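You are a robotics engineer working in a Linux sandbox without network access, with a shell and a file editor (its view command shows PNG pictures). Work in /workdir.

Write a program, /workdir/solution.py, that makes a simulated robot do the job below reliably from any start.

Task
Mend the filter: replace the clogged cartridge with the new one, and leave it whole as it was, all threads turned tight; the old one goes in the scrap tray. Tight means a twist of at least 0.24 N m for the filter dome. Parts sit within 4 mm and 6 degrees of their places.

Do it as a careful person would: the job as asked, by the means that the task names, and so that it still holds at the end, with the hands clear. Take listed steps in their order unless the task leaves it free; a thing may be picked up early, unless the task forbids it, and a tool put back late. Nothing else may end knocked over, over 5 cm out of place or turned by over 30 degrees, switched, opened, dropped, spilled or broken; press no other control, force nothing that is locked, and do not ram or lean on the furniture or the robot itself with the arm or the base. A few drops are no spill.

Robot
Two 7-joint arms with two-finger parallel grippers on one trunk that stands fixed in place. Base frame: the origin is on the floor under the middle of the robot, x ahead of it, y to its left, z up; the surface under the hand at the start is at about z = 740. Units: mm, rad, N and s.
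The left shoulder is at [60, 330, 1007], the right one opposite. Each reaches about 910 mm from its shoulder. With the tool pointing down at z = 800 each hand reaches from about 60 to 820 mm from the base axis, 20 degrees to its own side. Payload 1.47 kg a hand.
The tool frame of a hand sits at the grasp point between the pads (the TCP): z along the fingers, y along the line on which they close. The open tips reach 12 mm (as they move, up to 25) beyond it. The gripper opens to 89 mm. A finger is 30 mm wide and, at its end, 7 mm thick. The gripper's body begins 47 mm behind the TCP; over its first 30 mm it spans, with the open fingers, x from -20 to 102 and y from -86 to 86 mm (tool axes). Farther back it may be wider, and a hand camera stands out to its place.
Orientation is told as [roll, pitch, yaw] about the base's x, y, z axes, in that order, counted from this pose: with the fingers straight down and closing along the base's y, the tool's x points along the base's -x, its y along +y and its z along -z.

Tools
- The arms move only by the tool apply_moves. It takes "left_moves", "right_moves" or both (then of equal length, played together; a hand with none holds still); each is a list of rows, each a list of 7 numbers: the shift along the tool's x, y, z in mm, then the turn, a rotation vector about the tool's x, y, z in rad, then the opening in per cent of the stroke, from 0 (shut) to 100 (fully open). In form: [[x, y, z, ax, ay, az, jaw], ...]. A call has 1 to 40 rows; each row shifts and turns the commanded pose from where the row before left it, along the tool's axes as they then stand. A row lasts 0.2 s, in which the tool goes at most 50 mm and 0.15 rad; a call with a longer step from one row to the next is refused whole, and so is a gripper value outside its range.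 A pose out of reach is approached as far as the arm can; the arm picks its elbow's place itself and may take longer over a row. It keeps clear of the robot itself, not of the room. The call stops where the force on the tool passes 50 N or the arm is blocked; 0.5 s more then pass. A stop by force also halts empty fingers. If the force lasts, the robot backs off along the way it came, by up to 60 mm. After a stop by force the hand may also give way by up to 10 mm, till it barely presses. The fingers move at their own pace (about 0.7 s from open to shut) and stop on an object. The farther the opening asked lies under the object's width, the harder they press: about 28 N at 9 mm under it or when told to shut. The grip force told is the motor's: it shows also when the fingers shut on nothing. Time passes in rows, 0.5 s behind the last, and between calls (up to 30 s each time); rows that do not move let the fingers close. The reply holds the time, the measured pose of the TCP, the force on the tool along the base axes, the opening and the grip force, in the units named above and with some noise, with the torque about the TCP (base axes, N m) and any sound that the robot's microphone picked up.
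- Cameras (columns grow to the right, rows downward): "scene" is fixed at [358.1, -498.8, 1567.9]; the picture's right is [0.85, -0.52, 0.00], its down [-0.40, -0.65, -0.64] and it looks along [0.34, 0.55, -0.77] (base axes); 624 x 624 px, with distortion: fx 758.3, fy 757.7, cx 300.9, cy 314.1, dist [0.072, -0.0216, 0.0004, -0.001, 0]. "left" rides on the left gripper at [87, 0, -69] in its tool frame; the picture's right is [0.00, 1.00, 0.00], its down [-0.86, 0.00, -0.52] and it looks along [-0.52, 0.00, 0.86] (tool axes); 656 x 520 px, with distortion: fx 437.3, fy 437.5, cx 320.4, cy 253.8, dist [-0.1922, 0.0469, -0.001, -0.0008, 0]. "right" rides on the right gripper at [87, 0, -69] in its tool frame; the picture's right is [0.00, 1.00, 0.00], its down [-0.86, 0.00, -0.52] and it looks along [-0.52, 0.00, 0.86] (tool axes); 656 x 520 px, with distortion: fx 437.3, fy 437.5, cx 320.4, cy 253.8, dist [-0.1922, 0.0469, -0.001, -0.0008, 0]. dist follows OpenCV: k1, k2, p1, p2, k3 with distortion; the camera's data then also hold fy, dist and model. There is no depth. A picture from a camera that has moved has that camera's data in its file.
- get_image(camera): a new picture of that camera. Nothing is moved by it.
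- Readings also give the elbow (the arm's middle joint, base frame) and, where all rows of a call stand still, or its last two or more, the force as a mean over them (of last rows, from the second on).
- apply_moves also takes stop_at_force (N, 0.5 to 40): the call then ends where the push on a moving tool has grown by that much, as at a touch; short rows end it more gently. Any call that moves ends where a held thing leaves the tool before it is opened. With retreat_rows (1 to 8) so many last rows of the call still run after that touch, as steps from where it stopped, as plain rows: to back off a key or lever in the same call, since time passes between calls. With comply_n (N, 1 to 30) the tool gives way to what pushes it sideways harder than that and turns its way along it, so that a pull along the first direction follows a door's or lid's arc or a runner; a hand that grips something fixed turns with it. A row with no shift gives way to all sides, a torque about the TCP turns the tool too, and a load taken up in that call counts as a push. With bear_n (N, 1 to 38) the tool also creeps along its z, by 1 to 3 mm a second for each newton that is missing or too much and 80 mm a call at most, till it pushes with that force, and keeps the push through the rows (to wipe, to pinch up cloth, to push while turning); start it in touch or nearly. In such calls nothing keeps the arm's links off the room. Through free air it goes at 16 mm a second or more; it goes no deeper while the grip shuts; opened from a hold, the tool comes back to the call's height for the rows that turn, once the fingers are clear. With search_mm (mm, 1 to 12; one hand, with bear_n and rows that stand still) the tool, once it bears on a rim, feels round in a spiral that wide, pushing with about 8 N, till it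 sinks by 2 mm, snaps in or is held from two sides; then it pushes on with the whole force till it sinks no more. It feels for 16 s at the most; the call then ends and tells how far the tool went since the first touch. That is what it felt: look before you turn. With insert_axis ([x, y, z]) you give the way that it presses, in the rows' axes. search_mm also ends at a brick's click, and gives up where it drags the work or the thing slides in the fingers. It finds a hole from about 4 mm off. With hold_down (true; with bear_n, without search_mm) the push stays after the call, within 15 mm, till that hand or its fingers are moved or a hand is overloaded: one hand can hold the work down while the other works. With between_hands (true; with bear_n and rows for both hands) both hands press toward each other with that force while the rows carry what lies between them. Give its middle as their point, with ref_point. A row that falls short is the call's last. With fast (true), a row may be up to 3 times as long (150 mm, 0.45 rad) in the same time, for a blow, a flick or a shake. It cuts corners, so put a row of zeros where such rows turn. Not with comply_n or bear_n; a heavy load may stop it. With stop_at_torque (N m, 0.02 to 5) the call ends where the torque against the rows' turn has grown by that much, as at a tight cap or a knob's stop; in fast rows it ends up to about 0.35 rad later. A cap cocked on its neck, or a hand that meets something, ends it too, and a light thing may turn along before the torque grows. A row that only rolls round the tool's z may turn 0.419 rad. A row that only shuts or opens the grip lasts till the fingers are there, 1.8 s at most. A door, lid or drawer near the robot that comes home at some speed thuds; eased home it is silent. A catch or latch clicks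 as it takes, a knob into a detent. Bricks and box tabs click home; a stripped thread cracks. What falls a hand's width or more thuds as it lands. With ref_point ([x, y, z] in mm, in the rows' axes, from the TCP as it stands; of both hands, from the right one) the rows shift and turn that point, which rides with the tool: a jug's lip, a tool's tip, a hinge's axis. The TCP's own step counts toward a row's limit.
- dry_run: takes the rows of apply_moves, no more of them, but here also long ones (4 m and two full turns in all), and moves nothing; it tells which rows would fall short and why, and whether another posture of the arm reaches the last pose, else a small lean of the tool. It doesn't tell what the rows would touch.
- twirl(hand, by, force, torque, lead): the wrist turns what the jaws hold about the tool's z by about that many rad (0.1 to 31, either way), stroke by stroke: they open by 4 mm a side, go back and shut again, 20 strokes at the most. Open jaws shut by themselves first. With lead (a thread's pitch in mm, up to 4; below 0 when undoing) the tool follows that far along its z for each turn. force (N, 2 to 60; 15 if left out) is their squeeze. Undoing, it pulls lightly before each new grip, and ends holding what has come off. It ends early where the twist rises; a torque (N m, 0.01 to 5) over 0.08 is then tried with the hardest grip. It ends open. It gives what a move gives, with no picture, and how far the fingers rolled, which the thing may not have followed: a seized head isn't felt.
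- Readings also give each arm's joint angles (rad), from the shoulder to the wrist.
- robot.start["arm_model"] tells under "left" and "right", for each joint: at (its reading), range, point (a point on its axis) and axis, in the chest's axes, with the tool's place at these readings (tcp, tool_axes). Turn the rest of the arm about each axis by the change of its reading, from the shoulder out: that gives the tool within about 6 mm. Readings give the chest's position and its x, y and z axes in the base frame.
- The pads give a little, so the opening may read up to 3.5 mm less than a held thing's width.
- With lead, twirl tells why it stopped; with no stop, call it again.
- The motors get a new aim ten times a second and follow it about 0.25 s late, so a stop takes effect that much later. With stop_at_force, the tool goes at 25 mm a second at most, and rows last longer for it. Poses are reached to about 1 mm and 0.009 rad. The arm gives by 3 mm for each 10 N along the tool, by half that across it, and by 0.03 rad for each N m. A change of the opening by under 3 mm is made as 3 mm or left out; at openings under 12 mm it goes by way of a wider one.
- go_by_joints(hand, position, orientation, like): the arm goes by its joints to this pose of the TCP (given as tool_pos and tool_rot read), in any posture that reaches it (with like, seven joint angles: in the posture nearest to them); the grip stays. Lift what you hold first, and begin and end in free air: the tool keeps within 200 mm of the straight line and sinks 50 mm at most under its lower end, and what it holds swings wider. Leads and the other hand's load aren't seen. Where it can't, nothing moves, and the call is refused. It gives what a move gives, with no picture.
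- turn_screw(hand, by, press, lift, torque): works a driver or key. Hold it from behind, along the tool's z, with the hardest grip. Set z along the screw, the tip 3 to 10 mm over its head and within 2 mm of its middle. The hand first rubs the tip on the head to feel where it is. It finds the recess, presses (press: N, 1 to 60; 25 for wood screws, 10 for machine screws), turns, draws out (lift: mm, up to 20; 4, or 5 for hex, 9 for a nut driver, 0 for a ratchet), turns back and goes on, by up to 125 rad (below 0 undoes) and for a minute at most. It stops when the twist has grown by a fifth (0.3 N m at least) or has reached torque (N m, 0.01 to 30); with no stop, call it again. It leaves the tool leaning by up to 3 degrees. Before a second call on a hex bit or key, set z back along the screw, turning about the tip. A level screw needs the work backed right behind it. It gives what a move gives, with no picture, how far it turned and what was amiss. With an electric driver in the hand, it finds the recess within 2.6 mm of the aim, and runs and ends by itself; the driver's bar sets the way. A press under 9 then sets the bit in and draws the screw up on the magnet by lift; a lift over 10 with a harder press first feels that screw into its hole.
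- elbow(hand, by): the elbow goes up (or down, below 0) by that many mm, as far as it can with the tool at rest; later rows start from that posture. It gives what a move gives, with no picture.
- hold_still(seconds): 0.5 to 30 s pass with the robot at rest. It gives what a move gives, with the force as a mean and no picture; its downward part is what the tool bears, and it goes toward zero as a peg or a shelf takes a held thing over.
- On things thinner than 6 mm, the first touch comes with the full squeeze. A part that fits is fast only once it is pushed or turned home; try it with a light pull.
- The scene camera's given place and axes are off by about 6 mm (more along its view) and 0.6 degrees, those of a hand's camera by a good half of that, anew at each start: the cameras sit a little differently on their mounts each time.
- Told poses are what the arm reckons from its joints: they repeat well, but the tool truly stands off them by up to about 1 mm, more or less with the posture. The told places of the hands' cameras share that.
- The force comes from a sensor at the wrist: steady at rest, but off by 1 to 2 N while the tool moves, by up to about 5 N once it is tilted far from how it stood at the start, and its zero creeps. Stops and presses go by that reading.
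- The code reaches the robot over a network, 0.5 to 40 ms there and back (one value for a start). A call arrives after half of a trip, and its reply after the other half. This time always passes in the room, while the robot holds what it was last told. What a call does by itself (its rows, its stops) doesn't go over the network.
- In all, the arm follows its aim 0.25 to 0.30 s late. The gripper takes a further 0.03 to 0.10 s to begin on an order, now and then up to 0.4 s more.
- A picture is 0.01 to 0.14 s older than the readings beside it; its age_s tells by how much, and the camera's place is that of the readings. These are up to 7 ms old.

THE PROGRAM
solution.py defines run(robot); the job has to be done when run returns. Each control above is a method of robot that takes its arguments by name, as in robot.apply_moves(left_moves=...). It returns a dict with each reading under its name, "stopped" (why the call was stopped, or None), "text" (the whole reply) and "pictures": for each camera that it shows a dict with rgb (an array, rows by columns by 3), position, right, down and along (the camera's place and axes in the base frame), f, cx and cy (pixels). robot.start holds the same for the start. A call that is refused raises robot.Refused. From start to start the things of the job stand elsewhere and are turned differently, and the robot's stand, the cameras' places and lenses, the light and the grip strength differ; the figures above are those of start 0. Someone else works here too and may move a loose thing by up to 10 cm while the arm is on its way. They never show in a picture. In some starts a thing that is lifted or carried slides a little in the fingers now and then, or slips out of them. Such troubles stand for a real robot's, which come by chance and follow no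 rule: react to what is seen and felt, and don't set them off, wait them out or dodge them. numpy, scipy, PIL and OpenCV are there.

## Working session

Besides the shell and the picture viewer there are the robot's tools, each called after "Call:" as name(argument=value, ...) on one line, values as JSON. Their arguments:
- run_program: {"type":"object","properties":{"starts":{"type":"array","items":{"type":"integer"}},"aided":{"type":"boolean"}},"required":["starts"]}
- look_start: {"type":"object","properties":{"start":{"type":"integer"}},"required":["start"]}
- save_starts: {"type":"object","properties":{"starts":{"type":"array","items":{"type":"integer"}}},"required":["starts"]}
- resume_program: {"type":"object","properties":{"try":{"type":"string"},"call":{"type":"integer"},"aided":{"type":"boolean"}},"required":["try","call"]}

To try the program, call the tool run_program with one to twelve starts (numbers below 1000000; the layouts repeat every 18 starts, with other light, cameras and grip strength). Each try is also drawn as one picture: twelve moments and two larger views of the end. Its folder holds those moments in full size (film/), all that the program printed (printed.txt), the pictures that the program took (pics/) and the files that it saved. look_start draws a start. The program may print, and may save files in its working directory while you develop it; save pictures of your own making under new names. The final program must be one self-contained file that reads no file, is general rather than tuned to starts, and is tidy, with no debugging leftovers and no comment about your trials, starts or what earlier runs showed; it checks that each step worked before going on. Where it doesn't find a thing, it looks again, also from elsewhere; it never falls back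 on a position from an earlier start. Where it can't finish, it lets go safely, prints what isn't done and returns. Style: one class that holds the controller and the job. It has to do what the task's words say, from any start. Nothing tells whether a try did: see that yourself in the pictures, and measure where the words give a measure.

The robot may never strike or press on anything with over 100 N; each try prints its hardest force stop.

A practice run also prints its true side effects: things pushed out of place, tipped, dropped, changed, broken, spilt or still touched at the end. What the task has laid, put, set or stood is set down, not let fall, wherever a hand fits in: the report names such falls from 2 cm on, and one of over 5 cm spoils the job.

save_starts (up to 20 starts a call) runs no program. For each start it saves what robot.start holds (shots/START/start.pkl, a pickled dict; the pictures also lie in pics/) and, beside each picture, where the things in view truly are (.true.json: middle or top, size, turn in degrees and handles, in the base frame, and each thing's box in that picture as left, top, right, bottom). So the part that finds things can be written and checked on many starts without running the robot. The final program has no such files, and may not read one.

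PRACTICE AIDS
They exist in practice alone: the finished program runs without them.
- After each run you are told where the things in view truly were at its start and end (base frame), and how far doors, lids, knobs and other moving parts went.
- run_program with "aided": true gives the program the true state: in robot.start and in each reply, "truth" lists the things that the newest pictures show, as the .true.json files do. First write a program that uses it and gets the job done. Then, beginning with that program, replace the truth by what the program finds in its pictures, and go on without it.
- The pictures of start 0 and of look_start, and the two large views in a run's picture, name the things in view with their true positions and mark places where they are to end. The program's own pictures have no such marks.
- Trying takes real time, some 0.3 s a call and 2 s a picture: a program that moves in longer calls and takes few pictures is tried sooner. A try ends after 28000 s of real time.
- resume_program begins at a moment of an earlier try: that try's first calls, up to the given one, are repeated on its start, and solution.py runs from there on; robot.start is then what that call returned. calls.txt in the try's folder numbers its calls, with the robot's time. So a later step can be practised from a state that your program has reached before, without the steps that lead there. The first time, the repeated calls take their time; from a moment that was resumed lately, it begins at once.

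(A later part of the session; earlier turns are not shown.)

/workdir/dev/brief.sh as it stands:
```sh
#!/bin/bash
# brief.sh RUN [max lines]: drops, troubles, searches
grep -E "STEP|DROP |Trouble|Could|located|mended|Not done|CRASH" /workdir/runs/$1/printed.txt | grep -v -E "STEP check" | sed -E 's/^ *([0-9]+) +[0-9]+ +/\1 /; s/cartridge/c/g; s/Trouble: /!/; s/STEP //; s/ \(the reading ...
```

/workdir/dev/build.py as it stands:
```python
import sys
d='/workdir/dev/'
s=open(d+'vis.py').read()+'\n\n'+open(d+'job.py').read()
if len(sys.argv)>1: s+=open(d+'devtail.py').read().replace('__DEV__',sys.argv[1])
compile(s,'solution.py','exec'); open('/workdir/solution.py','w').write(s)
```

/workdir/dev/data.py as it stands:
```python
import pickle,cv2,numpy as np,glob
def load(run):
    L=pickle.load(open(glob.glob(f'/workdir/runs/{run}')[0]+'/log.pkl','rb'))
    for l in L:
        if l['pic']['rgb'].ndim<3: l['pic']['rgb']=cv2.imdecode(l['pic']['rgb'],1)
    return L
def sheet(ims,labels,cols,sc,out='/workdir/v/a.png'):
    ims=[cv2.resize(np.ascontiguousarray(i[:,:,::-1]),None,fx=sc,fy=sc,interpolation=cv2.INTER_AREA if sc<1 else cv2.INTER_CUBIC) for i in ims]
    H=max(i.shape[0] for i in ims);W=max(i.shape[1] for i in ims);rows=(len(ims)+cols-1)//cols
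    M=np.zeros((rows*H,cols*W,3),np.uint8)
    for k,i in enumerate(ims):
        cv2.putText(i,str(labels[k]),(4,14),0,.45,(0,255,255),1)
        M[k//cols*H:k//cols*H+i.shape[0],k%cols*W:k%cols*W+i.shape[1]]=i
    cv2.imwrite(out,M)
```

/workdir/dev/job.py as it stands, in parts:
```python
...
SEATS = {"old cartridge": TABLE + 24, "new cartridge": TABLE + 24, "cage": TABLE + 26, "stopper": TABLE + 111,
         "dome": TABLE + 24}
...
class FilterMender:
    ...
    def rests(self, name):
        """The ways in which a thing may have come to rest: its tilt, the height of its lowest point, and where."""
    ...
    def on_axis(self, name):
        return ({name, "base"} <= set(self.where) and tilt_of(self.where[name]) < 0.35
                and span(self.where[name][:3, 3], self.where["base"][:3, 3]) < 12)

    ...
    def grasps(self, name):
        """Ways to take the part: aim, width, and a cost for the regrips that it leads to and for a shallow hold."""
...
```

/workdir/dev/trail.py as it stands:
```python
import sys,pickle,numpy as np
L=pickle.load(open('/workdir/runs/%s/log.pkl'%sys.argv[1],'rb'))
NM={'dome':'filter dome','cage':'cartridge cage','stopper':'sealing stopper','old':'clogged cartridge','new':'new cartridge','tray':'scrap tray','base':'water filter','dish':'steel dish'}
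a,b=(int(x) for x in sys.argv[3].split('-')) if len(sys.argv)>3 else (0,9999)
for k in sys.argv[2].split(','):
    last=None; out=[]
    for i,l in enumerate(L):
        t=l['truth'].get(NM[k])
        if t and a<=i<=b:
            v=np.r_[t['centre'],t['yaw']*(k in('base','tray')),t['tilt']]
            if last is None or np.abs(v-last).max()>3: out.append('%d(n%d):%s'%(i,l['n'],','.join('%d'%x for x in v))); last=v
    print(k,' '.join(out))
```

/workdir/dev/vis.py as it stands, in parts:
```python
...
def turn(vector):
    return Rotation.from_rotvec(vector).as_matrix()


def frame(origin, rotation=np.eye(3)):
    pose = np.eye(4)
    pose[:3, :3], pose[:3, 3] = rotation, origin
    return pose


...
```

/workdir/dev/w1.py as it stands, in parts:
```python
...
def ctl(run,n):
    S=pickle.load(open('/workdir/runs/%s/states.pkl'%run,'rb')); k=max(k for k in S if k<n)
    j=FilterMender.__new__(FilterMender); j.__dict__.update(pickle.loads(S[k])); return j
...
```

Call:
run_program(starts=[62,63,64,65,66,67], aided=true)

```text
start 62: the program ran to its end; ended at 57 s after 26 calls; force stops 0; side effects: none; picture: runs/028_start62/film.png
truly, at the start (base frame, mm): water filter middle [589.0, -50.0, 810.0], turned -101.0 degrees; new cartridge middle [673.0, 279.0, 794.0], turned 100.0 degrees; cartridge cage middle [589.0, -3.0, 816.0], turned -101.0 degrees; filter dome middle [589.0, -3.0, 841.0], turned -101.0 degrees; clogged cartridge middle [589.0, -3.0, 814.0], turned -101.0 degrees; scrap top [627.0, -296.0, 744.0], turned -63.0 degrees; scrap tray middle [627.0, -296.0, 760.0], turned -63.0 degrees
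truly, at the end (base frame, mm): water filter middle [589.0, -50.0, 810.0], turned -101.0 degrees; new cartridge middle [673.0, 279.0, 794.0], turned 100.0 degrees; cartridge cage middle [589.0, -3.0, 816.0], turned -101.0 degrees; filter dome middle [589.0, -3.0, 841.0], turned -101.0 degrees; scrap top [627.0, -296.0, 744.0], turned -63.0 degrees; steel dish middle [673.0, 279.0, 745.0], turned -80.0 degrees; teal t-shirt middle [629.0, 533.0, 781.0], its own corners (two of the hem, then the upper outer ends) [[694.0, 533.0, 746.0], [633.0, 531.0, 746.0], [595.0, 627.0, 746.0], [680.0, 452.0, 746.0]], the middle of its top edge [554.0, 562.0, 751.0], 18% lying open; washing tub middle [715.0, 540.0, 777.0], turned 0.0 degrees; network plug middle [566.0, -438.0, 746.0], turned 90.0 degrees; scrap tray middle [627.0, -296.0, 760.0], turned -63.0 degrees; network plug middle [566.0, -482.0, 746.0], turned 90.0 degrees; orange t-shirt middle [796.0, 545.0, 783.0], its own corners (two of the hem, then the upper outer ends) [[816.0, 590.0, 746.0], [810.0, 523.0, 747.0], [820.0, 463.0, 746.0], [758.0, 611.0, 746.0]], the middle of its top edge [810.0, 500.0, 793.0], 16% lying open; power plug middle [568.0, -538.0, 745.0], turned 90.0 degrees; filter leaflet middle [868.0, -20.0, 873.0], turned -86.0 degrees; power plug middle [568.0, -582.0, 745.0], turned 90.0 degrees; blue network lead middle [698.0, -460.0, 743.0]

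start 63: the program ran to its end; ended at 60 s after 27 calls; force stops 0; side effects: none; picture: runs/028_start63/film.png
truly, at the start (base frame, mm): water filter middle [743.0, 174.0, 810.0], turned -91.0 degrees; new cartridge middle [662.0, 399.0, 794.0], turned 113.0 degrees; cartridge cage middle [735.0, 220.0, 816.0], turned -91.0 degrees; sealing stopper middle [735.0, 220.0, 865.0], turned -91.0 degrees; filter dome middle [735.0, 220.0, 841.0], turned -91.0 degrees; clogged cartridge middle [735.0, 220.0, 814.0], turned -91.0 degrees; scrap top [664.0, -172.0, 744.0], turned -95.0 degrees
truly, at the end (base frame, mm): water filter middle [743.0, 174.0, 810.0], turned -91.0 degrees; new cartridge middle [662.0, 399.0, 794.0], turned 113.0 degrees; cartridge cage middle [735.0, 220.0, 816.0], turned -91.0 degrees; filter dome middle [735.0, 220.0, 841.0], turned -91.0 degrees; clogged cartridge middle [735.0, 220.0, 814.0], turned -91.0 degrees; scrap top [664.0, -172.0, 744.0], turned -95.0 degrees; steel dish middle [662.0, 399.0, 745.0], turned -67.0 degrees; teal t-shirt middle [679.0, 633.0, 781.0], its own corners (two of the hem, then the upper outer ends) [[744.0, 633.0, 746.0], [682.0, 631.0, 746.0], [645.0, 727.0, 746.0], [730.0, 552.0, 746.0]], the middle of its top edge [604.0, 662.0, 751.0], 18% lying open; washing tub middle [765.0, 640.0, 777.0], turned 0.0 degrees; orange t-shirt middle [846.0, 645.0, 783.0], its own corners (two of the hem, then the upper outer ends) [[866.0, 690.0, 746.0], [860.0, 623.0, 747.0], [870.0, 563.0, 746.0], [808.0, 711.0, 746.0]], the middle of its top edge [860.0, 600.0, 793.0], 16% lying open; scrap tray middle [664.0, -172.0, 760.0], turned -95.0 degrees; filter leaflet middle [929.0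, 186.0, 873.0], turned -88.0 degrees; network plug middle [616.0, -338.0, 746.0], turned 90.0 degrees; bottom letter boxes door middle [597.0, -506.0, 1070.0], turned to 0.0 degrees (shut 0.0, open 105.0); network plug middle [616.0, -382.0, 746.0], turned 90.0 degrees; power plug middle [618.0, -438.0, 745.0], turned 90.0 degrees
truly, parts that move: bottom letter boxes door turns from 0 (shut) to 105 (open) degrees: 0 at the start, 0 to 0 on the way, 0 at the end

start 64: the program ran to its end; ended at 58 s after 27 calls; force stops 0; side effects: none; picture: runs/028_start64/film.png
truly, at the start (base frame, mm): water filter middle [570.0, 23.0, 810.0], turned -98.0 degrees; new cartridge middle [608.0, 265.0, 794.0], turned 112.0 degrees; cartridge cage middle [568.0, 70.0, 816.0], turned -98.0 degrees; filter dome middle [568.0, 70.0, 841.0], turned -98.0 degrees; clogged cartridge middle [568.0, 70.0, 814.0], turned -98.0 degrees; scrap top [648.0, -257.0, 744.0], turned -91.0 degrees; steel dish middle [608.0, 265.0, 745.0], turned -68.0 degrees
truly, at the end (base frame, mm): water filter middle [570.0, 23.0, 810.0], turned -98.0 degrees; new cartridge middle [608.0, 265.0, 794.0], turned 112.0 degrees; cartridge cage middle [568.0, 70.0, 816.0], turned -98.0 degrees; filter dome middle [568.0, 70.0, 841.0], turned -98.0 degrees; clogged cartridge middle [568.0, 70.0, 814.0], turned -98.0 degrees; scrap top [648.0, -257.0, 744.0], turned -91.0 degrees; steel dish middle [608.0, 265.0, 745.0], turned -68.0 degrees; teal t-shirt middle [629.0, 533.0, 781.0], its own corners (two of the hem, then the upper outer ends) [[694.0, 533.0, 746.0], [633.0, 531.0, 746.0], [595.0, 627.0, 746.0], [680.0, 452.0, 746.0]], the middle of its top edge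 [554.0, 562.0, 751.0], 18% lying open; scrap tray middle [648.0, -257.0, 760.0], turned -91.0 degrees; washing tub middle [715.0, 540.0, 777.0], turned 0.0 degrees; network plug middle [566.0, -438.0, 746.0], turned 90.0 degrees; network plug middle [566.0, -482.0, 746.0], turned 90.0 degrees; orange t-shirt middle [796.0, 545.0, 783.0], its own corners (two of the hem, then the upper outer ends) [[816.0, 590.0, 746.0], [810.0, 523.0, 747.0], [820.0, 463.0, 746.0], [758.0, 611.0, 746.0]], the middle of its top edge [810.0, 500.0, 793.0], 16% lying open; power plug middle [568.0, -538.0, 745.0], turned 90.0 degrees; blue network lead middle [698.0, -460.0, 743.0]; power plug middle [568.0, -582.0, 745.0], turned 90.0 degrees

start 65: the program ran to its end; ended at 57 s after 26 calls; force stops 0; side effects: none; picture: runs/028_start65/film.png
truly, at the start (base frame, mm): water filter middle [530.0, -31.0, 810.0], turned -148.0 degrees; new cartridge middle [600.0, 260.0, 794.0], turned 99.0 degrees; cartridge cage middle [564.0, 1.0, 816.0], turned -148.0 degrees; filter dome middle [564.0, 1.0, 841.0], turned -148.0 degrees; clogged cartridge middle [564.0, 1.0, 814.0], turned -148.0 degrees; scrap top [564.0, -277.0, 744.0], turned -118.0 degrees; scrap tray middle [564.0, -277.0, 760.0], turned -118.0 degrees; steel dish middle [600.0, 260.0, 745.0], turned -81.0 degrees
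truly, at the end (base frame, mm): new cartridge middle [600.0, 260.0, 794.0], turned 99.0 degrees; scrap top [564.0, -277.0, 744.0], turned -118.0 degrees; steel dish middle [600.0, 260.0, 745.0], turned -81.0 degrees; teal t-shirt middle [629.0, 483.0, 781.0], its own corners (two of the hem, then the upper outer ends) [[694.0, 483.0, 746.0], [633.0, 481.0, 746.0], [595.0, 577.0, 746.0], [680.0, 402.0, 746.0]], the middle of its top edge [554.0, 512.0, 751.0], 18% lying open; washing tub middle [715.0, 490.0, 777.0], turned 0.0 degrees; scrap tray middle [564.0, -277.0, 760.0], turned -118.0 degrees; network plug middle [566.0, -488.0, 746.0], turned 90.0 degrees; orange t-shirt middle [796.0, 495.0, 783.0], its own corners (two of the hem, then the upper outer ends) [[816.0, 540.0, 746.0], [810.0, 473.0, 747.0], [820.0, 413.0, 746.0], [759.0, 561.0, 746.0]], the middle of its top edge [811.0, 450.0, 793.0], 16% lying open; network plug middle [566.0, -532.0, 746.0], turned 90.0 degrees; power plug middle [568.0, -588.0, 745.0], turned 90.0 degrees; blue network lead middle [698.0, -510.0, 743.0]; power plug middle [568.0, -632.0, 745.0], turned 90.0 degrees; filter leaflet middle [832.0, -164.0, 873.0], turned -95.0 degrees

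start 66: the program ran to its end; ended at 55 s after 26 calls; force stops 0; side effects: none; picture: runs/028_start66/film.png
truly, at the start (base frame, mm): water filter middle [524.0, 28.0, 810.0], turned -86.0 degrees; new cartridge middle [617.0, 331.0, 794.0], turned 88.0 degrees; cartridge cage middle [512.0, 73.0, 816.0], turned -86.0 degrees; filter dome middle [512.0, 73.0, 841.0], turned -86.0 degrees; clogged cartridge middle [512.0, 73.0, 814.0], turned -86.0 degrees; scrap top [623.0, -263.0, 744.0], turned -79.0 degrees; scrap tray middle [623.0, -263.0, 760.0], turned -79.0 degrees; network plug middle [566.0, -388.0, 746.0], turned 90.0 degrees
truly, at the end (base frame, mm): water filter middle [524.0, 28.0, 810.0], turned -86.0 degrees; new cartridge middle [617.0, 331.0, 794.0], turned 88.0 degrees; cartridge cage middle [512.0, 73.0, 816.0], turned -86.0 degrees; filter dome middle [512.0, 73.0, 841.0], turned -86.0 degrees; clogged cartridge middle [512.0, 73.0, 814.0], turned -86.0 degrees; scrap top [623.0, -263.0, 744.0], turned -79.0 degrees; steel dish middle [617.0, 331.0, 745.0], turned -92.0 degrees; teal t-shirt middle [630.0, 583.0, 781.0], its own corners (two of the hem, then the upper outer ends) [[694.0, 583.0, 746.0], [633.0, 580.0, 746.0], [595.0, 677.0, 746.0], [680.0, 502.0, 746.0]], the middle of its top edge [555.0, 612.0, 751.0], 18% lying open; bottom letter boxes door middle [547.0, -556.0, 1070.0], turned to 0.0 degrees (shut 0.0, open 105.0); washing tub middle [715.0, 590.0, 777.0], turned 0.0 degrees; scrap tray middle [623.0, -263.0, 760.0], turned -79.0 degrees; network plug middle [566.0, -388.0, 746.0], turned 90.0 degrees; network plug middle [566.0, -432.0, 746.0], turned 90.0 degrees; orange t-shirt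 middle [796.0, 595.0, 783.0], its own corners (two of the hem, then the upper outer ends) [[816.0, 639.0, 746.0], [811.0, 573.0, 747.0], [820.0, 512.0, 746.0], [759.0, 660.0, 746.0]], the middle of its top edge [811.0, 549.0, 793.0], 16% lying open; filter leaflet middle [887.0, 120.0, 873.0], turned -90.0 degrees; power plug middle [568.0, -488.0, 745.0], turned 90.0 degrees
truly, parts that move: bottom letter boxes door turns from 0 (shut) to 105 (open) degrees: 0 at the start, 0 to 0 on the way, 0 at the end

start 67: the program ran to its end; ended at 64 s after 27 calls; force stops 0; side effects: none; picture: runs/028_start67/film.png
truly, at the start (base frame, mm): water filter middle [683.0, 115.0, 810.0], turned -111.0 degrees; new cartridge middle [579.0, 395.0, 794.0], turned 74.0 degrees; cartridge cage middle [692.0, 162.0, 816.0], turned -111.0 degrees; sealing stopper middle [692.0, 162.0, 865.0], turned -111.0 degrees; filter dome middle [692.0, 162.0, 841.0], turned -111.0 degrees; clogged cartridge middle [692.0, 162.0, 814.0], turned -111.0 degrees; scrap top [627.0, -145.0, 744.0], turned -97.0 degrees; steel dish middle [579.0, 395.0, 745.0], turned -106.0 degrees; teal t-shirt middle [629.0, 633.0, 781.0], its own corners (two of the hem, then the upper outer ends) [[694.0, 633.0, 746.0], [632.0, 631.0, 746.0], [595.0, 727.0, 746.0], [680.0, 552.0, 746.0]], the middle of its top edge [554.0, 662.0, 751.0], 18% lying open; washing tub middle [715.0, 640.0, 777.0], turned 0.0 degrees; scrap tray middle [627.0, -145.0, 760.0], turned -97.0 degrees
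truly, at the end (base frame, mm): water filter middle [683.0, 115.0, 810.0], turned -111.0 degrees; new cartridge middle [579.0, 395.0, 794.0], turned 74.0 degrees; cartridge cage middle [692.0, 162.0, 816.0], turned -111.0 degrees; filter dome middle [692.0, 162.0, 841.0], turned -111.0 degrees; clogged cartridge middle [692.0, 162.0, 814.0], turned -111.0 degrees; scrap top [627.0, -145.0, 744.0], turned -97.0 degrees; steel dish middle [579.0, 395.0, 745.0], turned -106.0 degrees; teal t-shirt middle [629.0, 633.0, 781.0], its own corners (two of the hem, then the upper outer ends) [[694.0, 633.0, 746.0], [632.0, 631.0, 746.0], [595.0, 727.0, 746.0], [680.0, 552.0, 746.0]], the middle of its top edge [554.0, 662.0, 751.0], 18% lying open; scrap tray middle [627.0, -145.0, 760.0], turned -97.0 degrees; washing tub middle [715.0, 640.0, 777.0], turned 0.0 degrees; network plug middle [566.0, -338.0, 746.0], turned 90.0 degrees; network plug middle [566.0, -382.0, 746.0], turned 90.0 degrees; orange t-shirt middle [796.0, 645.0, 783.0], its own corners (two of the hem, then the upper outer ends) [[816.0, 690.0, 746.0], [810.0, 623.0, 747.0], [820.0, 563.0, 746.0], [758.0, 711.0, 746.0]], the middle of its top edge [810.0, 600.0, 793.0], 16% lying open; power plug middle [568.0, -438.0, 745.0], turned 90.0 degrees; blue network lead middle [698.0, -360.0, 743.0]; power plug middle [568.0, -482.0, 745.0], turned 90.0 degrees
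```

```bash
cd /workdir && tail -22 runs/028_start62/printed.txt | cut -c1-170
```

```text
  File "solution.py", line 1443, in run
    try: exec(open('/workdir/dev/' + DEV['exp']).read(), dict(globals(), j=j)) if DEV.get('exp') else j.work()
                                                                                                      ~~~~~~^^
  File "solution.py", line 1322, in work
    step[0](*step[1:])
    ~~~~~~~^^^^^^^^^^^
  File "solution.py", line 1191, in clear_away
    if self.fetch(name):
       ~~~~~~~~~~^^^^^^
  File "solution.py", line 1090, in fetch
    grip, width = self.grasp(name)
                  ~~~~~~~~~~^^^^^^
  File "solution.py", line 1022, in grasp
    self.reach_for(name, aims[best], widths[best])
    ~~~~~~~~~~~~~~^^^^^^^^^^^^^^^^^^^^^^^^^^^^^^^^
  File "solution.py", line 1002, in reach_for
    things = ["base"] * self.on_axis(name) + [name]
             ~~~~~~~~~^~~~~~~~~~~~~~~~~~~~
TypeError: can't multiply sequence by non-int of type 'numpy.bool'

real 58 s cpu 6
                                                                                                                                                                          
```

```bash
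cd /workdir && python3 - <<'EOF'
p='dev/job.py'; s=open(p).read()
a='''        things = ["base"] * self.on_axis(name) + [name]
'''
assert a in s
s=s.replace(a,'''        things = ["base", name] if self.on_axis(name) else [name]
''')
open(p,'w').write(s)
EOF
grep -n '\] \* ' dev/job.py | cut -c1-170
cat > dev/w3.py <<'EOF'
# offline smoke test of planning code on a saved state
from w1 import *
j=ctl('022_start46',60); j.chance=np.random.default_rng(0)
for name in SEATS:
    for tilt in (0,1.57,np.pi,1.2):
        j.where[name]=frame([420,100,765],turn([0,tilt,0]))
        g=list(j.grasps(name)); b=sorted(g,key=lambda x:x[2])[:1]
        print(name,tilt,len(g),[(np.round(x[0],2).tolist(),x[1],round(x[2])) for x in b])
    print(len(j.rests(name)))
EOF
cd dev && python3 w3.py; cd ..; python3 dev/build.py "dict(verbose=1,drops=2,cap=800)"
```

```text
37:    return frame(aim[:3], turn([aim[3], aim[4], 0]) @ turn(aim[5] * UP) @ DOWN)
83:    for piece in SHAPES[name] + [SPOUT] * (name == "base"):
103:    return np.vstack([girth(piece, 12)[0] * share + z * UP for piece in SHAPES[name] for share in (0.4, 1)
164:        return self.bearing(point) + SIDES[self.hand] * twist
168:        return aim_of(tool, self.bearing(carry(tool, WRIST), hand) + SIDES[hand] * twist)
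199:        for goal in (*goals, *goals[-1:] * (0 if limits else 2)):
240:        if np.linalg.norm(across) - across @ unit(UP - axis[2] * axis) > 45:
317:            twist = SIDES[self.hand] * (aim[5] - self.bearing(carry(pose_of(aim), WRIST)))
337:        return (span(points, self.shoulders[hand]) < limit) & (SIDES[hand] * (across - middle) > -130) & (across > end)
390:            return ["stopper"] * bool(in_hole)
524:                allowed &= span(GRID, carry(rough, MARKS[name][0] * UP)) > 45
582:        ends = [np.eye(4)] + [frame(height_of(name) * UP, turn([np.pi, 0, 0]))] * (name in TWINS)
635:        axis = unit(grip[:3, 2] * [1, 0, 1])
636:        return frame(grip[:3, 3] * [1, 0, 1], np.transpose([np.cross([0, 1, 0], axis), [0, 1, 0], axis])), widths[best]
812:        self.bring([carry(self.where[rims[0][0]], rims[0][1] * UP)], [0])
908:            scrapping = ["old cartridge", "tray"] * (not self.done("old cartridge"))
938:        undone += ["the dome is not tight"] * (not self.tight)
old cartridge 0 18 [([420.0, 100.0, 843.0, 0.0, 0.0, -0.07], 41, 0)]
old cartridge 1.57 172 [([434.09, 100.0, 773.3, 0.0, -0.46, -12.57], 41, 69)]
old cartridge 3.141592653589793 18 [([420.0, 100.0, 742.8, 0.0, 0.0, -0.07], 41, 0)]
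old cartridge 1.2 130 [([496.43, 100.0, 794.71, -0.0, 0.33, -9.42], 41, 60)]
20
new cartridge 0 18 [([420.0, 100.0, 843.0, 0.0, 0.0, -0.07], 41, 0)]
new cartridge 1.57 172 [([434.09, 100.0, 773.3, 0.0, -0.46, -12.57], 41, 69)]
new cartridge 3.141592653589793 18 [([420.0, 100.0, 742.8, 0.0, 0.0, -0.07], 41, 0)]
new cartridge 1.2 130 [([496.43, 100.0, 794.71, -0.0, 0.33, -9.42], 41, 60)]
20
cage 0 18 [([420.0, 100.0, 845.0, 0.0, 0.0, -0.07], 50.5, 0)]
cage 1.57 114 [([506.21, 100.0, 767.52, -0.0, 0.46, -9.42], 50.5, 63)]
cage 3.141592653589793 36 [([420.0, 100.0, 761.0, -0.03, -0.46, -0.07], 50.5, 125)]
cage 1.2 100 [([499.22, 100.0, 795.8, -0.0, 0.33, -9.42], 50.5, 60)]
24
stopper 0 18 [([420.0, 100.0, 807.0, 0.0, 0.0, -0.07], 27, 0)]
stopper 1.57 43 [([457.32, 100.0, 781.82, -0.0, 0.46, -9.42], 27, 79)]
stopper 3.141592653589793 36 [([420.0, 100.0, 778.0, -0.03, -0.46, -0.07], 12.6, 125)]
stopper 1.2 45 [([447.83, 100.0, 785.5, -0.0, 0.08, -9.42], 27, 70)]
8
dome 0 18 [([420.0, 100.0, 922.6, 0.0, 0.0, -0.07], 37.6, 0)]
dome 1.57 64 [([528.0, 100.0, 765.09, -0.0, 0.46, -9.42], 71, 60)]
dome 3.141592653589793 36 [([420.0, 100.0, 757.0, -0.03, -0.46, -0.07], 71.6, 125)]
dome 1.2 65 [([520.66, 100.0, 804.13, -0.0, 0.33, -9.42], 71, 60)]
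24
```

Call:
run_program(starts=[62,63,64,65,66,67], aided=true)

```text
start 62: the program ran to its end; ended at 1352 s after 642 calls; force stops 0; side effects: none; picture: runs/029_start62/film.png
truly, at the start (base frame, mm): water filter middle [589.0, -50.0, 810.0], turned -101.0 degrees; new cartridge middle [673.0, 279.0, 794.0], turned 100.0 degrees; cartridge cage middle [589.0, -3.0, 816.0], turned -101.0 degrees; filter dome middle [589.0, -3.0, 841.0], turned -101.0 degrees; clogged cartridge middle [589.0, -3.0, 814.0], turned -101.0 degrees; scrap top [627.0, -296.0, 744.0], turned -63.0 degrees; scrap tray middle [627.0, -296.0, 760.0], turned -63.0 degrees
truly, at the end (base frame, mm): water filter middle [587.0, -49.0, 810.0], turned -104.0 degrees; new cartridge middle [589.0, -2.0, 814.0], turned 63.0 degrees; cartridge cage middle [590.0, -2.0, 816.0], turned -55.0 degrees; filter dome middle [590.0, -2.0, 841.0], turned 170.0 degrees; clogged cartridge middle [628.0, -295.0, 794.0], turned -133.0 degrees; scrap top [627.0, -296.0, 744.0], turned -63.0 degrees; network plug middle [566.0, -438.0, 746.0], turned 90.0 degrees; scrap tray middle [627.0, -296.0, 760.0], turned -63.0 degrees; network plug middle [566.0, -482.0, 746.0], turned 90.0 degrees; power plug middle [568.0, -538.0, 745.0], turned 90.0 degrees; power plug middle [568.0, -582.0, 745.0], turned 90.0 degrees; blue network lead middle [698.0, -460.0, 743.0]; black power lead middle [698.0, -560.0, 742.0]

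start 63: the program ran to its end; ended at 1344 s after 756 calls; force stops 0; side effects: none; picture: runs/029_start63/film.png
truly, at the start (base frame, mm): water filter middle [743.0, 174.0, 810.0], turned -91.0 degrees; new cartridge middle [662.0, 399.0, 794.0], turned 113.0 degrees; cartridge cage middle [735.0, 220.0, 816.0], turned -91.0 degrees; sealing stopper middle [735.0, 220.0, 865.0], turned -91.0 degrees; filter dome middle [735.0, 220.0, 841.0], turned -91.0 degrees; clogged cartridge middle [735.0, 220.0, 814.0], turned -91.0 degrees; scrap top [664.0, -172.0, 744.0], turned -95.0 degrees
truly, at the end (base frame, mm): water filter middle [777.0, 197.0, 810.0], turned -38.0 degrees; new cartridge middle [735.0, 217.0, 814.0], turned 110.0 degrees; cartridge cage middle [735.0, 219.0, 816.0], turned 130.0 degrees; filter dome middle [735.0, 218.0, 841.0], turned 98.0 degrees; clogged cartridge middle [665.0, -172.0, 794.0], turned -69.0 degrees; scrap top [664.0, -172.0, 744.0], turned -95.0 degrees; scrap tray middle [664.0, -172.0, 760.0], turned -95.0 degrees; network plug middle [616.0, -338.0, 746.0], turned 90.0 degrees; bottom letter boxes door middle [597.0, -506.0, 1070.0], turned to 0.0 degrees (shut 0.0, open 105.0); network plug middle [616.0, -382.0, 746.0], turned 90.0 degrees; steel dish middle [662.0, 399.0, 745.0], turned -67.0 degrees; power plug middle [618.0, -438.0, 745.0], turned 90.0 degrees; blue network lead middle [748.0, -360.0, 743.0]
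truly, parts that move: bottom letter boxes door turns from 0 (shut) to 105 (open) degrees: 0 at the start, 0 to 0 on the way, 0 at the end

start 64: the program ran to its end; ended at 606 s after 279 calls; force stops 0; side effects: none; picture: runs/029_start64/film.png
truly, at the start (base frame, mm): water filter middle [570.0, 23.0, 810.0], turned -98.0 degrees; new cartridge middle [608.0, 265.0, 794.0], turned 112.0 degrees; cartridge cage middle [568.0, 70.0, 816.0], turned -98.0 degrees; filter dome middle [568.0, 70.0, 841.0], turned -98.0 degrees; clogged cartridge middle [568.0, 70.0, 814.0], turned -98.0 degrees; scrap top [648.0, -257.0, 744.0], turned -91.0 degrees; steel dish middle [608.0, 265.0, 745.0], turned -68.0 degrees
truly, at the end (base frame, mm): water filter middle [570.0, 24.0, 810.0], turned -98.0 degrees; new cartridge middle [568.0, 71.0, 814.0], turned -54.0 degrees; cartridge cage middle [568.0, 70.0, 816.0], turned -103.0 degrees; filter dome middle [568.0, 70.0, 841.0], turned 107.0 degrees; clogged cartridge middle [648.0, -259.0, 794.0], turned -111.0 degrees; scrap top [648.0, -257.0, 744.0], turned -91.0 degrees; network plug middle [566.0, -438.0, 746.0], turned 90.0 degrees; network plug middle [566.0, -482.0, 746.0], turned 90.0 degrees; power plug middle [568.0, -538.0, 745.0], turned 90.0 degrees; scrap tray middle [648.0, -257.0, 760.0], turned -91.0 degrees; power plug middle [568.0, -582.0, 745.0], turned 90.0 degrees; blue network lead middle [698.0, -460.0, 743.0]; steel dish middle [608.0, 265.0, 745.0], turned -68.0 degrees; black power lead middle [698.0, -560.0, 742.0]

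start 65: the program ran to its end; ended at 1732 s after 801 calls; force stops 0; side effects: wf plug on the floor; picture: runs/029_start65/film.png
truly, at the start (base frame, mm): water filter middle [530.0, -31.0, 810.0], turned -148.0 degrees; new cartridge middle [600.0, 260.0, 794.0], turned 99.0 degrees; cartridge cage middle [564.0, 1.0, 816.0], turned -148.0 degrees; filter dome middle [564.0, 1.0, 841.0], turned -148.0 degrees; clogged cartridge middle [564.0, 1.0, 814.0], turned -148.0 degrees; scrap top [564.0, -277.0, 744.0], turned -118.0 degrees; scrap tray middle [564.0, -277.0, 760.0], turned -118.0 degrees; steel dish middle [600.0, 260.0, 745.0], turned -81.0 degrees
truly, at the end (base frame, mm): clogged cartridge middle [565.0, -276.0, 794.0], turned -24.0 degrees; scrap top [564.0, -277.0, 744.0], turned -118.0 degrees; teal t-shirt middle [629.0, 483.0, 781.0], its own corners (two of the hem, then the upper outer ends) [[694.0, 483.0, 746.0], [633.0, 481.0, 746.0], [595.0, 577.0, 746.0], [680.0, 402.0, 746.0]], the middle of its top edge [554.0, 512.0, 751.0], 18% lying open; washing tub middle [715.0, 490.0, 777.0], turned 0.0 degrees; scrap tray middle [564.0, -277.0, 760.0], turned -118.0 degrees; orange t-shirt middle [796.0, 495.0, 783.0], its own corners (two of the hem, then the upper outer ends) [[816.0, 540.0, 746.0], [810.0, 473.0, 747.0], [820.0, 413.0, 746.0], [759.0, 561.0, 746.0]], the middle of its top edge [811.0, 450.0, 793.0], 16% lying open; network plug middle [566.0, -488.0, 746.0], turned 90.0 degrees; steel dish middle [600.0, 260.0, 745.0], turned -81.0 degrees; network plug middle [566.0, -532.0, 746.0], turned 90.0 degrees; power plug middle [568.0, -588.0, 745.0], turned 90.0 degrees; blue network lead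 middle [698.0, -510.0, 743.0]; power plug middle [568.0, -632.0, 745.0], turned 90.0 degrees; filter leaflet middle [832.0, -164.0, 873.0], turned -95.0 degrees

start 66: the program ran to its end; ended at 907 s after 442 calls; force stops 0; side effects: wf scrap was pushed out of place; picture: runs/029_start66/film.png
truly, at the start (base frame, mm): water filter middle [524.0, 28.0, 810.0], turned -86.0 degrees; new cartridge middle [617.0, 331.0, 794.0], turned 88.0 degrees; cartridge cage middle [512.0, 73.0, 816.0], turned -86.0 degrees; filter dome middle [512.0, 73.0, 841.0], turned -86.0 degrees; clogged cartridge middle [512.0, 73.0, 814.0], turned -86.0 degrees; scrap top [623.0, -263.0, 744.0], turned -79.0 degrees; scrap tray middle [623.0, -263.0, 760.0], turned -79.0 degrees; network plug middle [566.0, -388.0, 746.0], turned 90.0 degrees
truly, at the end (base frame, mm): water filter middle [524.0, 28.0, 810.0], turned -86.0 degrees; new cartridge middle [512.0, 73.0, 814.0], turned 24.0 degrees; cartridge cage middle [512.0, 74.0, 816.0], turned -103.0 degrees; filter dome middle [512.0, 74.0, 841.0], turned -174.0 degrees; clogged cartridge middle [658.0, -326.0, 794.0], turned 21.0 degrees; scrap top [657.0, -326.0, 744.0], turned -67.0 degrees; bottom letter boxes door middle [547.0, -556.0, 1070.0], turned to 0.0 degrees (shut 0.0, open 105.0); network plug middle [567.0, -415.0, 746.0], turned 81.0 degrees; network plug middle [566.0, -432.0, 746.0], turned 90.0 degrees; power plug middle [568.0, -488.0, 745.0], turned 90.0 degrees; power plug middle [568.0, -532.0, 745.0], turned 90.0 degrees; scrap tray middle [657.0, -326.0, 760.0], turned -67.0 degrees; blue network lead middle [697.0, -422.0, 743.0]; black power lead middle [698.0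, -510.0, 742.0]; steel dish middle [617.0, 331.0, 745.0], turned -92.0 degrees
truly, parts that move: bottom letter boxes door turns from 0 (shut) to 105 (open) degrees: 0 at the start, 0 to 0 on the way, 0 at the end

start 67: the program ran to its end; ended at 634 s after 298 calls; force stops 0; side effects: none; picture: runs/029_start67/film.png
truly, at the start (base frame, mm): water filter middle [683.0, 115.0, 810.0], turned -111.0 degrees; new cartridge middle [579.0, 395.0, 794.0], turned 74.0 degrees; cartridge cage middle [692.0, 162.0, 816.0], turned -111.0 degrees; sealing stopper middle [692.0, 162.0, 865.0], turned -111.0 degrees; filter dome middle [692.0, 162.0, 841.0], turned -111.0 degrees; clogged cartridge middle [692.0, 162.0, 814.0], turned -111.0 degrees; scrap top [627.0, -145.0, 744.0], turned -97.0 degrees; steel dish middle [579.0, 395.0, 745.0], turned -106.0 degrees; teal t-shirt middle [629.0, 633.0, 781.0], its own corners (two of the hem, then the upper outer ends) [[694.0, 633.0, 746.0], [632.0, 631.0, 746.0], [595.0, 727.0, 746.0], [680.0, 552.0, 746.0]], the middle of its top edge [554.0, 662.0, 751.0], 18% lying open; washing tub middle [715.0, 640.0, 777.0], turned 0.0 degrees; scrap tray middle [627.0, -145.0, 760.0], turned -97.0 degrees
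truly, at the end (base frame, mm): water filter middle [684.0, 116.0, 810.0], turned -111.0 degrees; new cartridge middle [692.0, 162.0, 814.0], turned 86.0 degrees; cartridge cage middle [692.0, 163.0, 816.0], turned -113.0 degrees; filter dome middle [692.0, 162.0, 841.0], turned -85.0 degrees; clogged cartridge middle [629.0, -146.0, 794.0], turned -149.0 degrees; scrap top [627.0, -145.0, 744.0], turned -97.0 degrees; network plug middle [566.0, -338.0, 746.0], turned 90.0 degrees; network plug middle [566.0, -382.0, 746.0], turned 90.0 degrees; scrap tray middle [627.0, -145.0, 760.0], turned -97.0 degrees; power plug middle [568.0, -438.0, 745.0], turned 90.0 degrees; power plug middle [568.0, -482.0, 745.0], turned 90.0 degrees; blue network lead middle [698.0, -360.0, 743.0]; steel dish middle [579.0, 395.0, 745.0], turned -106.0 degrees; black power lead middle [698.0, -460.0, 742.0]
```

```bash
cd /workdir; for s in 62 63 64 65 66 67; do echo "== $s"; grep "DEV DROPS" runs/029_start$s/printed.txt | cut -c1-150; dev/brief.sh 029_start$s 45 5; done
```

```text
== 62
DEV DROPS {'mount new cartridge': 0.6742814665567337, 'mount cage': 0.6616072953238402} {}
25 clear_away dome
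48 clear_away cage
66 scrap old c
88 mount new c
100 DEV DROP new c row 9 of 16
!the new c slipped out of the fingers
119 located new c True pic35 [617.1, 87.2, 740.0] ERR [0.1, 0.2, 0.1] tilt 0/0
127 mount new c
147 mount cage
157 DEV DROP cage row 10 of 19
!the cage slipped out of the fingers
284 located cage False pic102 None 
299 located stopper True pic109 [715.0, 208.7, 744.4] ERR [0.5, 0.5, -1.0] tilt 61/63
377 located cage True pic145 [267.5, 163.9, 765.5] ERR [0.6, 0.1, -1.0] tilt 91/90
377 mount cage
396 mount cage
419 mount stopper
!the stopper is stuck
441 mount stopper
!the fingers met something on the way to the stopper
456 mount stopper
!the fingers met something on the way to the stopper
471 mount stopper
!the fingers met something on the way to the stopper
486 mount stopper
!the fingers met something on the way to the stopper
501 mount stopper
!the stopper is stuck
532 located stopper True pic192 [711.4, 197.5, 754.5] ERR [0.7, -0.1, -0.3] tilt 93/94
532 mount stopper
!the base is not where it was
565 mount stopper
587 mount dome
609 tighten
641 end
The filter is mended.
== 63
DEV DROPS {'mount cage': 0.8319553044207634, 'clear_away dome': 0.4887882371665335} {}
26 clear_away dome
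37 DEV DROP dome row 4 of 14
!the dome slipped out of the fingers
53 clear_away dome
87 clear_away cage
!the base is not where it was
102 located base True pic29 [735.0, 215.8, 739.9] ERR [0.2, 0.2, -0.1] tilt 0/0
114 clear_away cage
132 scrap old c
153 scrap old c
172 mount new c
194 mount cage
205 DEV DROP cage row 13 of 19
!the cage slipped out of the fingers
223 located cage True pic63 [643.5, 239.0, 765.7] ERR [0.2, -0.1, 0.5] tilt 90/90
241 located stopper True pic72 [490.1, 443.6, 745.2] ERR [1.1, -0.4, -0.6] tilt 63/63
241 mount cage
263 mount cage
286 mount stopper
!the stopper does not go in
364 mount stopper
398 located stopper True pic103 [729.7, 215.0, 863.9] ERR [0.1, -0.8, 0.6] tilt 39/40
398 mount stopper
!the stopper is stuck
429 located stopper True pic114 [734.4, 211.4, 864.0] ERR [0.2, -0.5, -0.5] tilt 41/41
429 mount stopper
467 located stopper True pic125 [736.5, 211.6, 863.7] ERR [0.6, 0.1, -0.7] tilt 40/41
467 mount stopper
526 located stopper True pic136 [735.0, 211.1, 863.9] ERR [0.4, -0.6, -0.5] tilt 40/41
526 mount stopper
563 located stopper True pic147 [734.4, 211.0, 863.9] ERR [0.5, -0.3, -0.5] tilt 40/40
563 mount stopper
602 located stopper True pic158 [734.9, 210.4, 864.1] ERR [0.5, 0.1, -0.4] tilt 41/41
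602 mount stopper
665 mount stopper
702 mount dome
723 tighten
755 end
The filter is mended.
== 64
DEV DROPS {'clear_away cage': 0.3567453744294669, 'mount new cartridge': 0.3831417699218528} {}
26 clear_away dome
49 clear_away cage
56 DEV DROP cage row 3 of 14
!the cage slipped out of the fingers
76 clear_away cage
96 scrap old c
118 mount new c
129 DEV DROP new c row 5 of 14
!the new c slipped out of the fingers
145 located new c True pic42 [732.8, 116.8, 759.6] ERR [-1.0, 0.3, -0.1] tilt 90/90
154 mount new c
177 mount new c
198 mount cage
226 mount dome
247 tighten
278 end
The filter is mended.
== 65
DEV DROPS {'clear_away dome': 0.2515312413030469, 'mount cage': 0.6286399270560169} {}
25 clear_away dome
36 DEV DROP dome row 2 of 14
!the dome slipped out of the fingers
52 clear_away dome
83 clear_away cage
!the base is not where it was
98 located base True pic29 [561.8, 1.8, 739.4] ERR [-1.4, 0.8, -0.7] tilt 0/0
110 clear_away cage
129 scrap old c
151 mount new c
176 mount cage
188 DEV DROP cage row 8 of 16
!the cage slipped out of the fingers
320 located cage False pic112 None 
456 located stopper False pic177 None 
488 located cage True pic192 [402.3, -134.2, 766.9] ERR [-1.4, 1.1, 0.5] tilt 90/90
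488 mount cage
507 mount cage
542 located cage True pic208 [405.8, -127.0, 840.2] ERR [-1.3, 1.1, -0.4] tilt 180/180
542 mount cage
560 mount cage
581 mount cage
725 located stopper False pic279 None 
CRASH Traceback (most recent call last):
== 66
DEV DROPS {'mount dome': 0.5669401494425957, 'scrap old cartridge': 0.16553901931385503} {}
25 clear_away dome
45 clear_away cage
63 scrap old c
75 DEV DROP old c row 3 of 21
!the old c slipped out of the fingers
92 located old c True pic29 [652.5, 77.2, 759.5] ERR [-0.5, -0.7, -0.1] tilt 90/90
107 scrap old c
130 scrap old c
!the tray is not where it was
178 located tray True pic57 [656.5, -327.0, 739.9] 
181 scrap old c
203 mount new c
222 mount cage
246 mount dome
259 DEV DROP dome row 13 of 24
!the dome slipped out of the fingers
276 located dome True pic81 [381.3, 121.9, 776.2] ERR [-1.2, 0.1, 0.1] tilt 90/90
282 mount dome
301 mount dome
319 mount dome
338 mount dome
!the dome slipped out of the fingers
363 located dome True pic107 [489.4, 300.7, 775.9] ERR [-0.5, 0.1, 0.0] tilt 90/90
369 mount dome
388 mount dome
411 tighten
441 end
The filter is mended.
== 67
DEV DROPS {'scrap old cartridge': 0.35466072413011474, 'mount dome': 0.4003264257705905} {}
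26 clear_away dome
47 clear_away cage
67 scrap old c
80 DEV DROP old c row 8 of 25
!the old c slipped out of the fingers
97 located old c True pic29 [562.1, 117.4, 740.0] ERR [-0.9, 0.4, 0.1] tilt 0/0
112 scrap old c
134 mount new c
159 mount cage
185 mount dome
198 DEV DROP dome row 8 of 23
!the dome slipped out of the fingers
214 located dome True pic58 [681.4, 358.2, 776.0] ERR [-0.6, 0.5, -0.3] tilt 90/90
220 mount dome
242 mount dome
265 tighten
296 end
The filter is mended.
```

```bash
cd /workdir && awk '$1>=53 && $1<=72' runs/029_start63/printed.txt | cut -c1-190 | head -40; grep -n -A22 "^  52 .*STEP clear_away dome" runs/029_start65/printed.txt | cut -c1-190;  cd dev; python3 trail.py 029_start63 base,dome 10-30;  python3 trail.py 029_start65 base,dome 10-30
```

```text
  53   179   pic17 sees tray True sh 0.95/0.95 ag 0.94 at [663.5, -170.9, 740.0] tilt 0.0 moved [-0.1, 0.0, -0.0] ERR [-0.5, 1.1, -0.5] tilt 0/0
  53   179 STEP check stopper
  53   179 STEP clear_away dome
  54   184   travel right [470.4, -170.7, 1030.7, 0.0, 0.0, -0.43] goal z 1030 elbow [73.0, -322.0, 1304.0] q7 -2.4
  56   188   travel left [734.6, 220.8, 976.2, -0.0, -0.02, 0.34] goal z 977 elbow [319.0, 308.0, 1151.0] q7 -2.5
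  57   188   pic18 sees base True sh 0.59/0.59 ag 0.80 at [733.7, 220.4, 739.7] tilt 0.0 moved [-0.2, -0.2, -0.0] ERR [0.3, 0.2, -0.3] tilt 0/0
  57   188   pic18 sees dome True sh 0.64/0.69 ag 0.84 at [734.8, 220.3, 774.1] tilt 0.0 moved [0.5, -0.4, -0.0] ERR [-0.1, -0.7, -0.6] tilt 0/0
  58   191   feel [735.6, 220.7, 932.4] short 1.1 F [-0.1, 0.3, -0.1] 
  59   191   pic19 sees base True sh 0.54/0.54 ag 0.86 at [733.7, 220.8, 739.7] tilt 0.0 moved [0.0, 0.4, -0.0] ERR [0.4, 0.6, -0.4] tilt 0/0
  59   191   pic19 sees dome True sh 0.63/0.67 ag 0.77 at [735.0, 220.5, 774.1] tilt 0.0 moved [0.1, -0.2, 0.1] ERR [-0.0, -0.5, -0.6] tilt 0/0
  63   196   shut 37.4 [735.3, 220.4, 931.6, 0.0, 0.0, 0.34] F [-0.2, 0.1, -0.2]
  64   197     cmd apply_moves at [735.2, 220.5, 931.6, -0.0, 0.0, 0.37] miss [-0.1, 0.1, -0.4, -0.001, 0.002, -0.566] F [-0.1, -0.1, -0.1] T [-0.01, 0.01, 0.01] gap 37.4 elbow [320.0, 315.0
  65   198   feel [735.2, 220.4, 931.6] short 5.0 F [-0.5, 0.1, -0.3] 
  66   199     cmd apply_moves at [735.6, 220.6, 931.7, -0.0, 0.0, 0.43] miss [0.4, 0.2, -0.3, -0.002, -0.001, -0.546] F [0.5, 0.3, 0.0] T [-0.09, -0.03, 0.05] gap 37.4 elbow [320.0, 314.0, 
  67   200   feel [735.6, 220.7, 931.7] short 5.0 F [-0.6, 0.3, 0.1] 
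  68   202     cmd apply_moves at [735.7, 220.7, 931.7, -0.0, 0.0, 0.47] miss [0.1, 0.0, -0.4, -0.0, 0.001, -0.562] F [-0.5, 0.4, -0.2] T [-0.03, -0.03, -0.01] gap 37.4 elbow [320.0, 314.0, 
  69   203   feel [735.7, 220.7, 931.7] short 5.0 F [-0.6, 0.4, 0.0] 
  70   204     cmd apply_moves at [735.6, 220.7, 931.7, -0.0, 0.0, 0.49] miss [-0.1, 0.0, -0.4, -0.001, 0.001, -0.574] F [-1.3, 0.2, -0.2] T [-0.01, -0.03, 0.0] gap 37.1 elbow [320.0, 314.0,
  71   205   feel [735.6, 220.7, 931.7] short 5.0 F [-0.8, 0.0, 0.0] 
  72   206     cmd apply_moves at [735.4, 220.4, 931.7, -0.0, 0.0, 0.54] miss [-0.2, -0.3, -0.4, 0.001, -0.002, -0.555] F [-1.4, -0.3, -0.3] T [0.0, -0.04, 0.02] gap 37.1 elbow [320.0, 313.0
72:  52   174 STEP clear_away dome
73-  53   178   travel right [470.7, -337.6, 1030.7, 0.0, 0.0, -0.82] goal z 1030 elbow [46.0, -361.0, 1303.0] q7 -2.2
74-  55   182   travel left [565.3, 2.2, 976.8, 0.0, 0.0, -0.08] goal z 977 elbow [228.0, 265.0, 1244.0] q7 -2.5
75-  56   182   pic18 sees base True sh 0.80/0.80 ag 0.48 at [563.2, 2.0, 739.6] tilt 0.0 moved [0.0, -0.1, -0.0] ERR [-1.6, 0.5, -0.4] tilt 0/0
76-  56   182   pic18 sees dome True sh 0.73/0.76 ag 0.85 at [563.2, 1.5, 774.0] tilt 0.0 moved [-0.2, -0.0, -0.0] ERR [-0.8, 0.5, -0.7] tilt 0/0
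77-  57   185   feel [563.5, 1.7, 932.0] short 0.6 F [0.0, 0.0, 0.5] 
78-  58   185   pic19 sees base True sh 0.84/0.84 ag 0.55 at [563.4, 1.9, 739.6] tilt 0.0 moved [0.1, -0.1, -0.0] ERR [-1.4, 0.4, -0.5] tilt 0/0
79-  58   185   pic19 sees dome True sh 0.70/0.74 ag 0.75 at [563.5, 1.4, 774.1] tilt 0.0 moved [0.1, 0.0, 0.1] ERR [-0.6, 0.4, -0.6] tilt 0/0
80-  59   187   shut 37.7 [563.4, 1.5, 932.4, 0.0, 0.0, -0.08] F [-0.1, 0.2, 0.8]
81-      [60 apply_moves] stopped in row 3 (left hand): the torque grew by the amount asked; the commanded pose is now the measured one
82-  60   188     cmd apply_moves at [563.0, 1.4, 932.4, -0.0, -0.0, -0.04] miss [-0.4, -0.1, -0.4, -0.002, -0.005, -0.559] F [-0.7, -1.0, 0.2] T [0.16, 0.0, 0.03] gap 37.7 elbow [232.0, 265
83-  61   189   feel [563.0, 1.4, 932.4] short 5.0 F [-0.3, -0.8, 0.5] 
84-      [62 apply_moves] stopped in row 3 (left hand): the torque grew by the amount asked; the commanded pose is now the measured one
85-  62   190     cmd apply_moves at [562.7, 1.7, 932.4, -0.0, -0.0, 0.0] miss [-0.3, 0.3, -0.4, 0.0, 0.001, -0.561] F [-1.2, -0.2, 0.2] T [0.06, 0.01, 0.01] gap 37.7 elbow [232.0, 265.0, 12
86-  63   191   feel [562.7, 1.7, 932.4] short 5.0 F [-0.5, -0.3, 0.2] 
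87-      [64 apply_moves] stopped in row 3 (left hand): the torque grew by the amount asked; the commanded pose is now the measured one
88-  64   192     cmd apply_moves at [562.4, 1.7, 932.4, -0.0, -0.0, 0.03] miss [-0.3, 0.0, -0.4, 0.0, 0.001, -0.572] F [-1.0, -0.7, 0.0] T [0.09, -0.03, 0.05] gap 37.7 elbow [231.0, 264.0, 
89-  65   193   feel [562.4, 1.7, 932.4] short 5.0 F [-0.6, -0.6, 0.0] 
90-      [66 apply_moves] stopped in row 3 (left hand): the torque grew by the amount asked; the commanded pose is now the measured one
91-  66   194     cmd apply_moves at [561.8, 1.1, 932.2, -0.0, -0.0, 0.06] miss [-0.6, -0.6, -0.6, 0.0, -0.0, -0.565] F [-1.2, -0.4, 0.4] T [0.05, 0.0, 0.03] gap 37.7 elbow [231.0, 264.0, 12
92-  67   195   feel [561.8, 1.1, 932.2] short 5.0 F [-0.6, -0.2, 0.5] 
93-      [68 apply_moves] stopped in row 3 (left hand): the torque grew by the amount asked; the commanded pose is now the measured one
94-  68   196     cmd apply_moves at [561.5, 1.0, 932.2, -0.0, -0.0, 0.12] miss [-0.3, -0.1, -0.4, 0.0, -0.0, -0.548] F [-0.7, -0.2, 0.2] T [0.05, 0.03, 0.05] gap 37.7 elbow [231.0, 263.0, 1
base 10(n24):743,174,810,-91,0 20(n77):777,195,810,-37,0
dome 10(n24):735,220,841,0,0 14(n46):735,221,851,0,0 20(n77):726,222,983,0,6 21(n81):570,219,847,0,0 22(n87):569,220,816,0,0
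base 10(n23):530,-31,810,-148,0 20(n73):610,-4,810,-16,0
dome 10(n23):564,1,841,0,0 14(n45):564,1,851,0,0 20(n73):562,1,985,0,1 21(n77):466,140,847,0,0 22(n83):467,140,816,0,0
```

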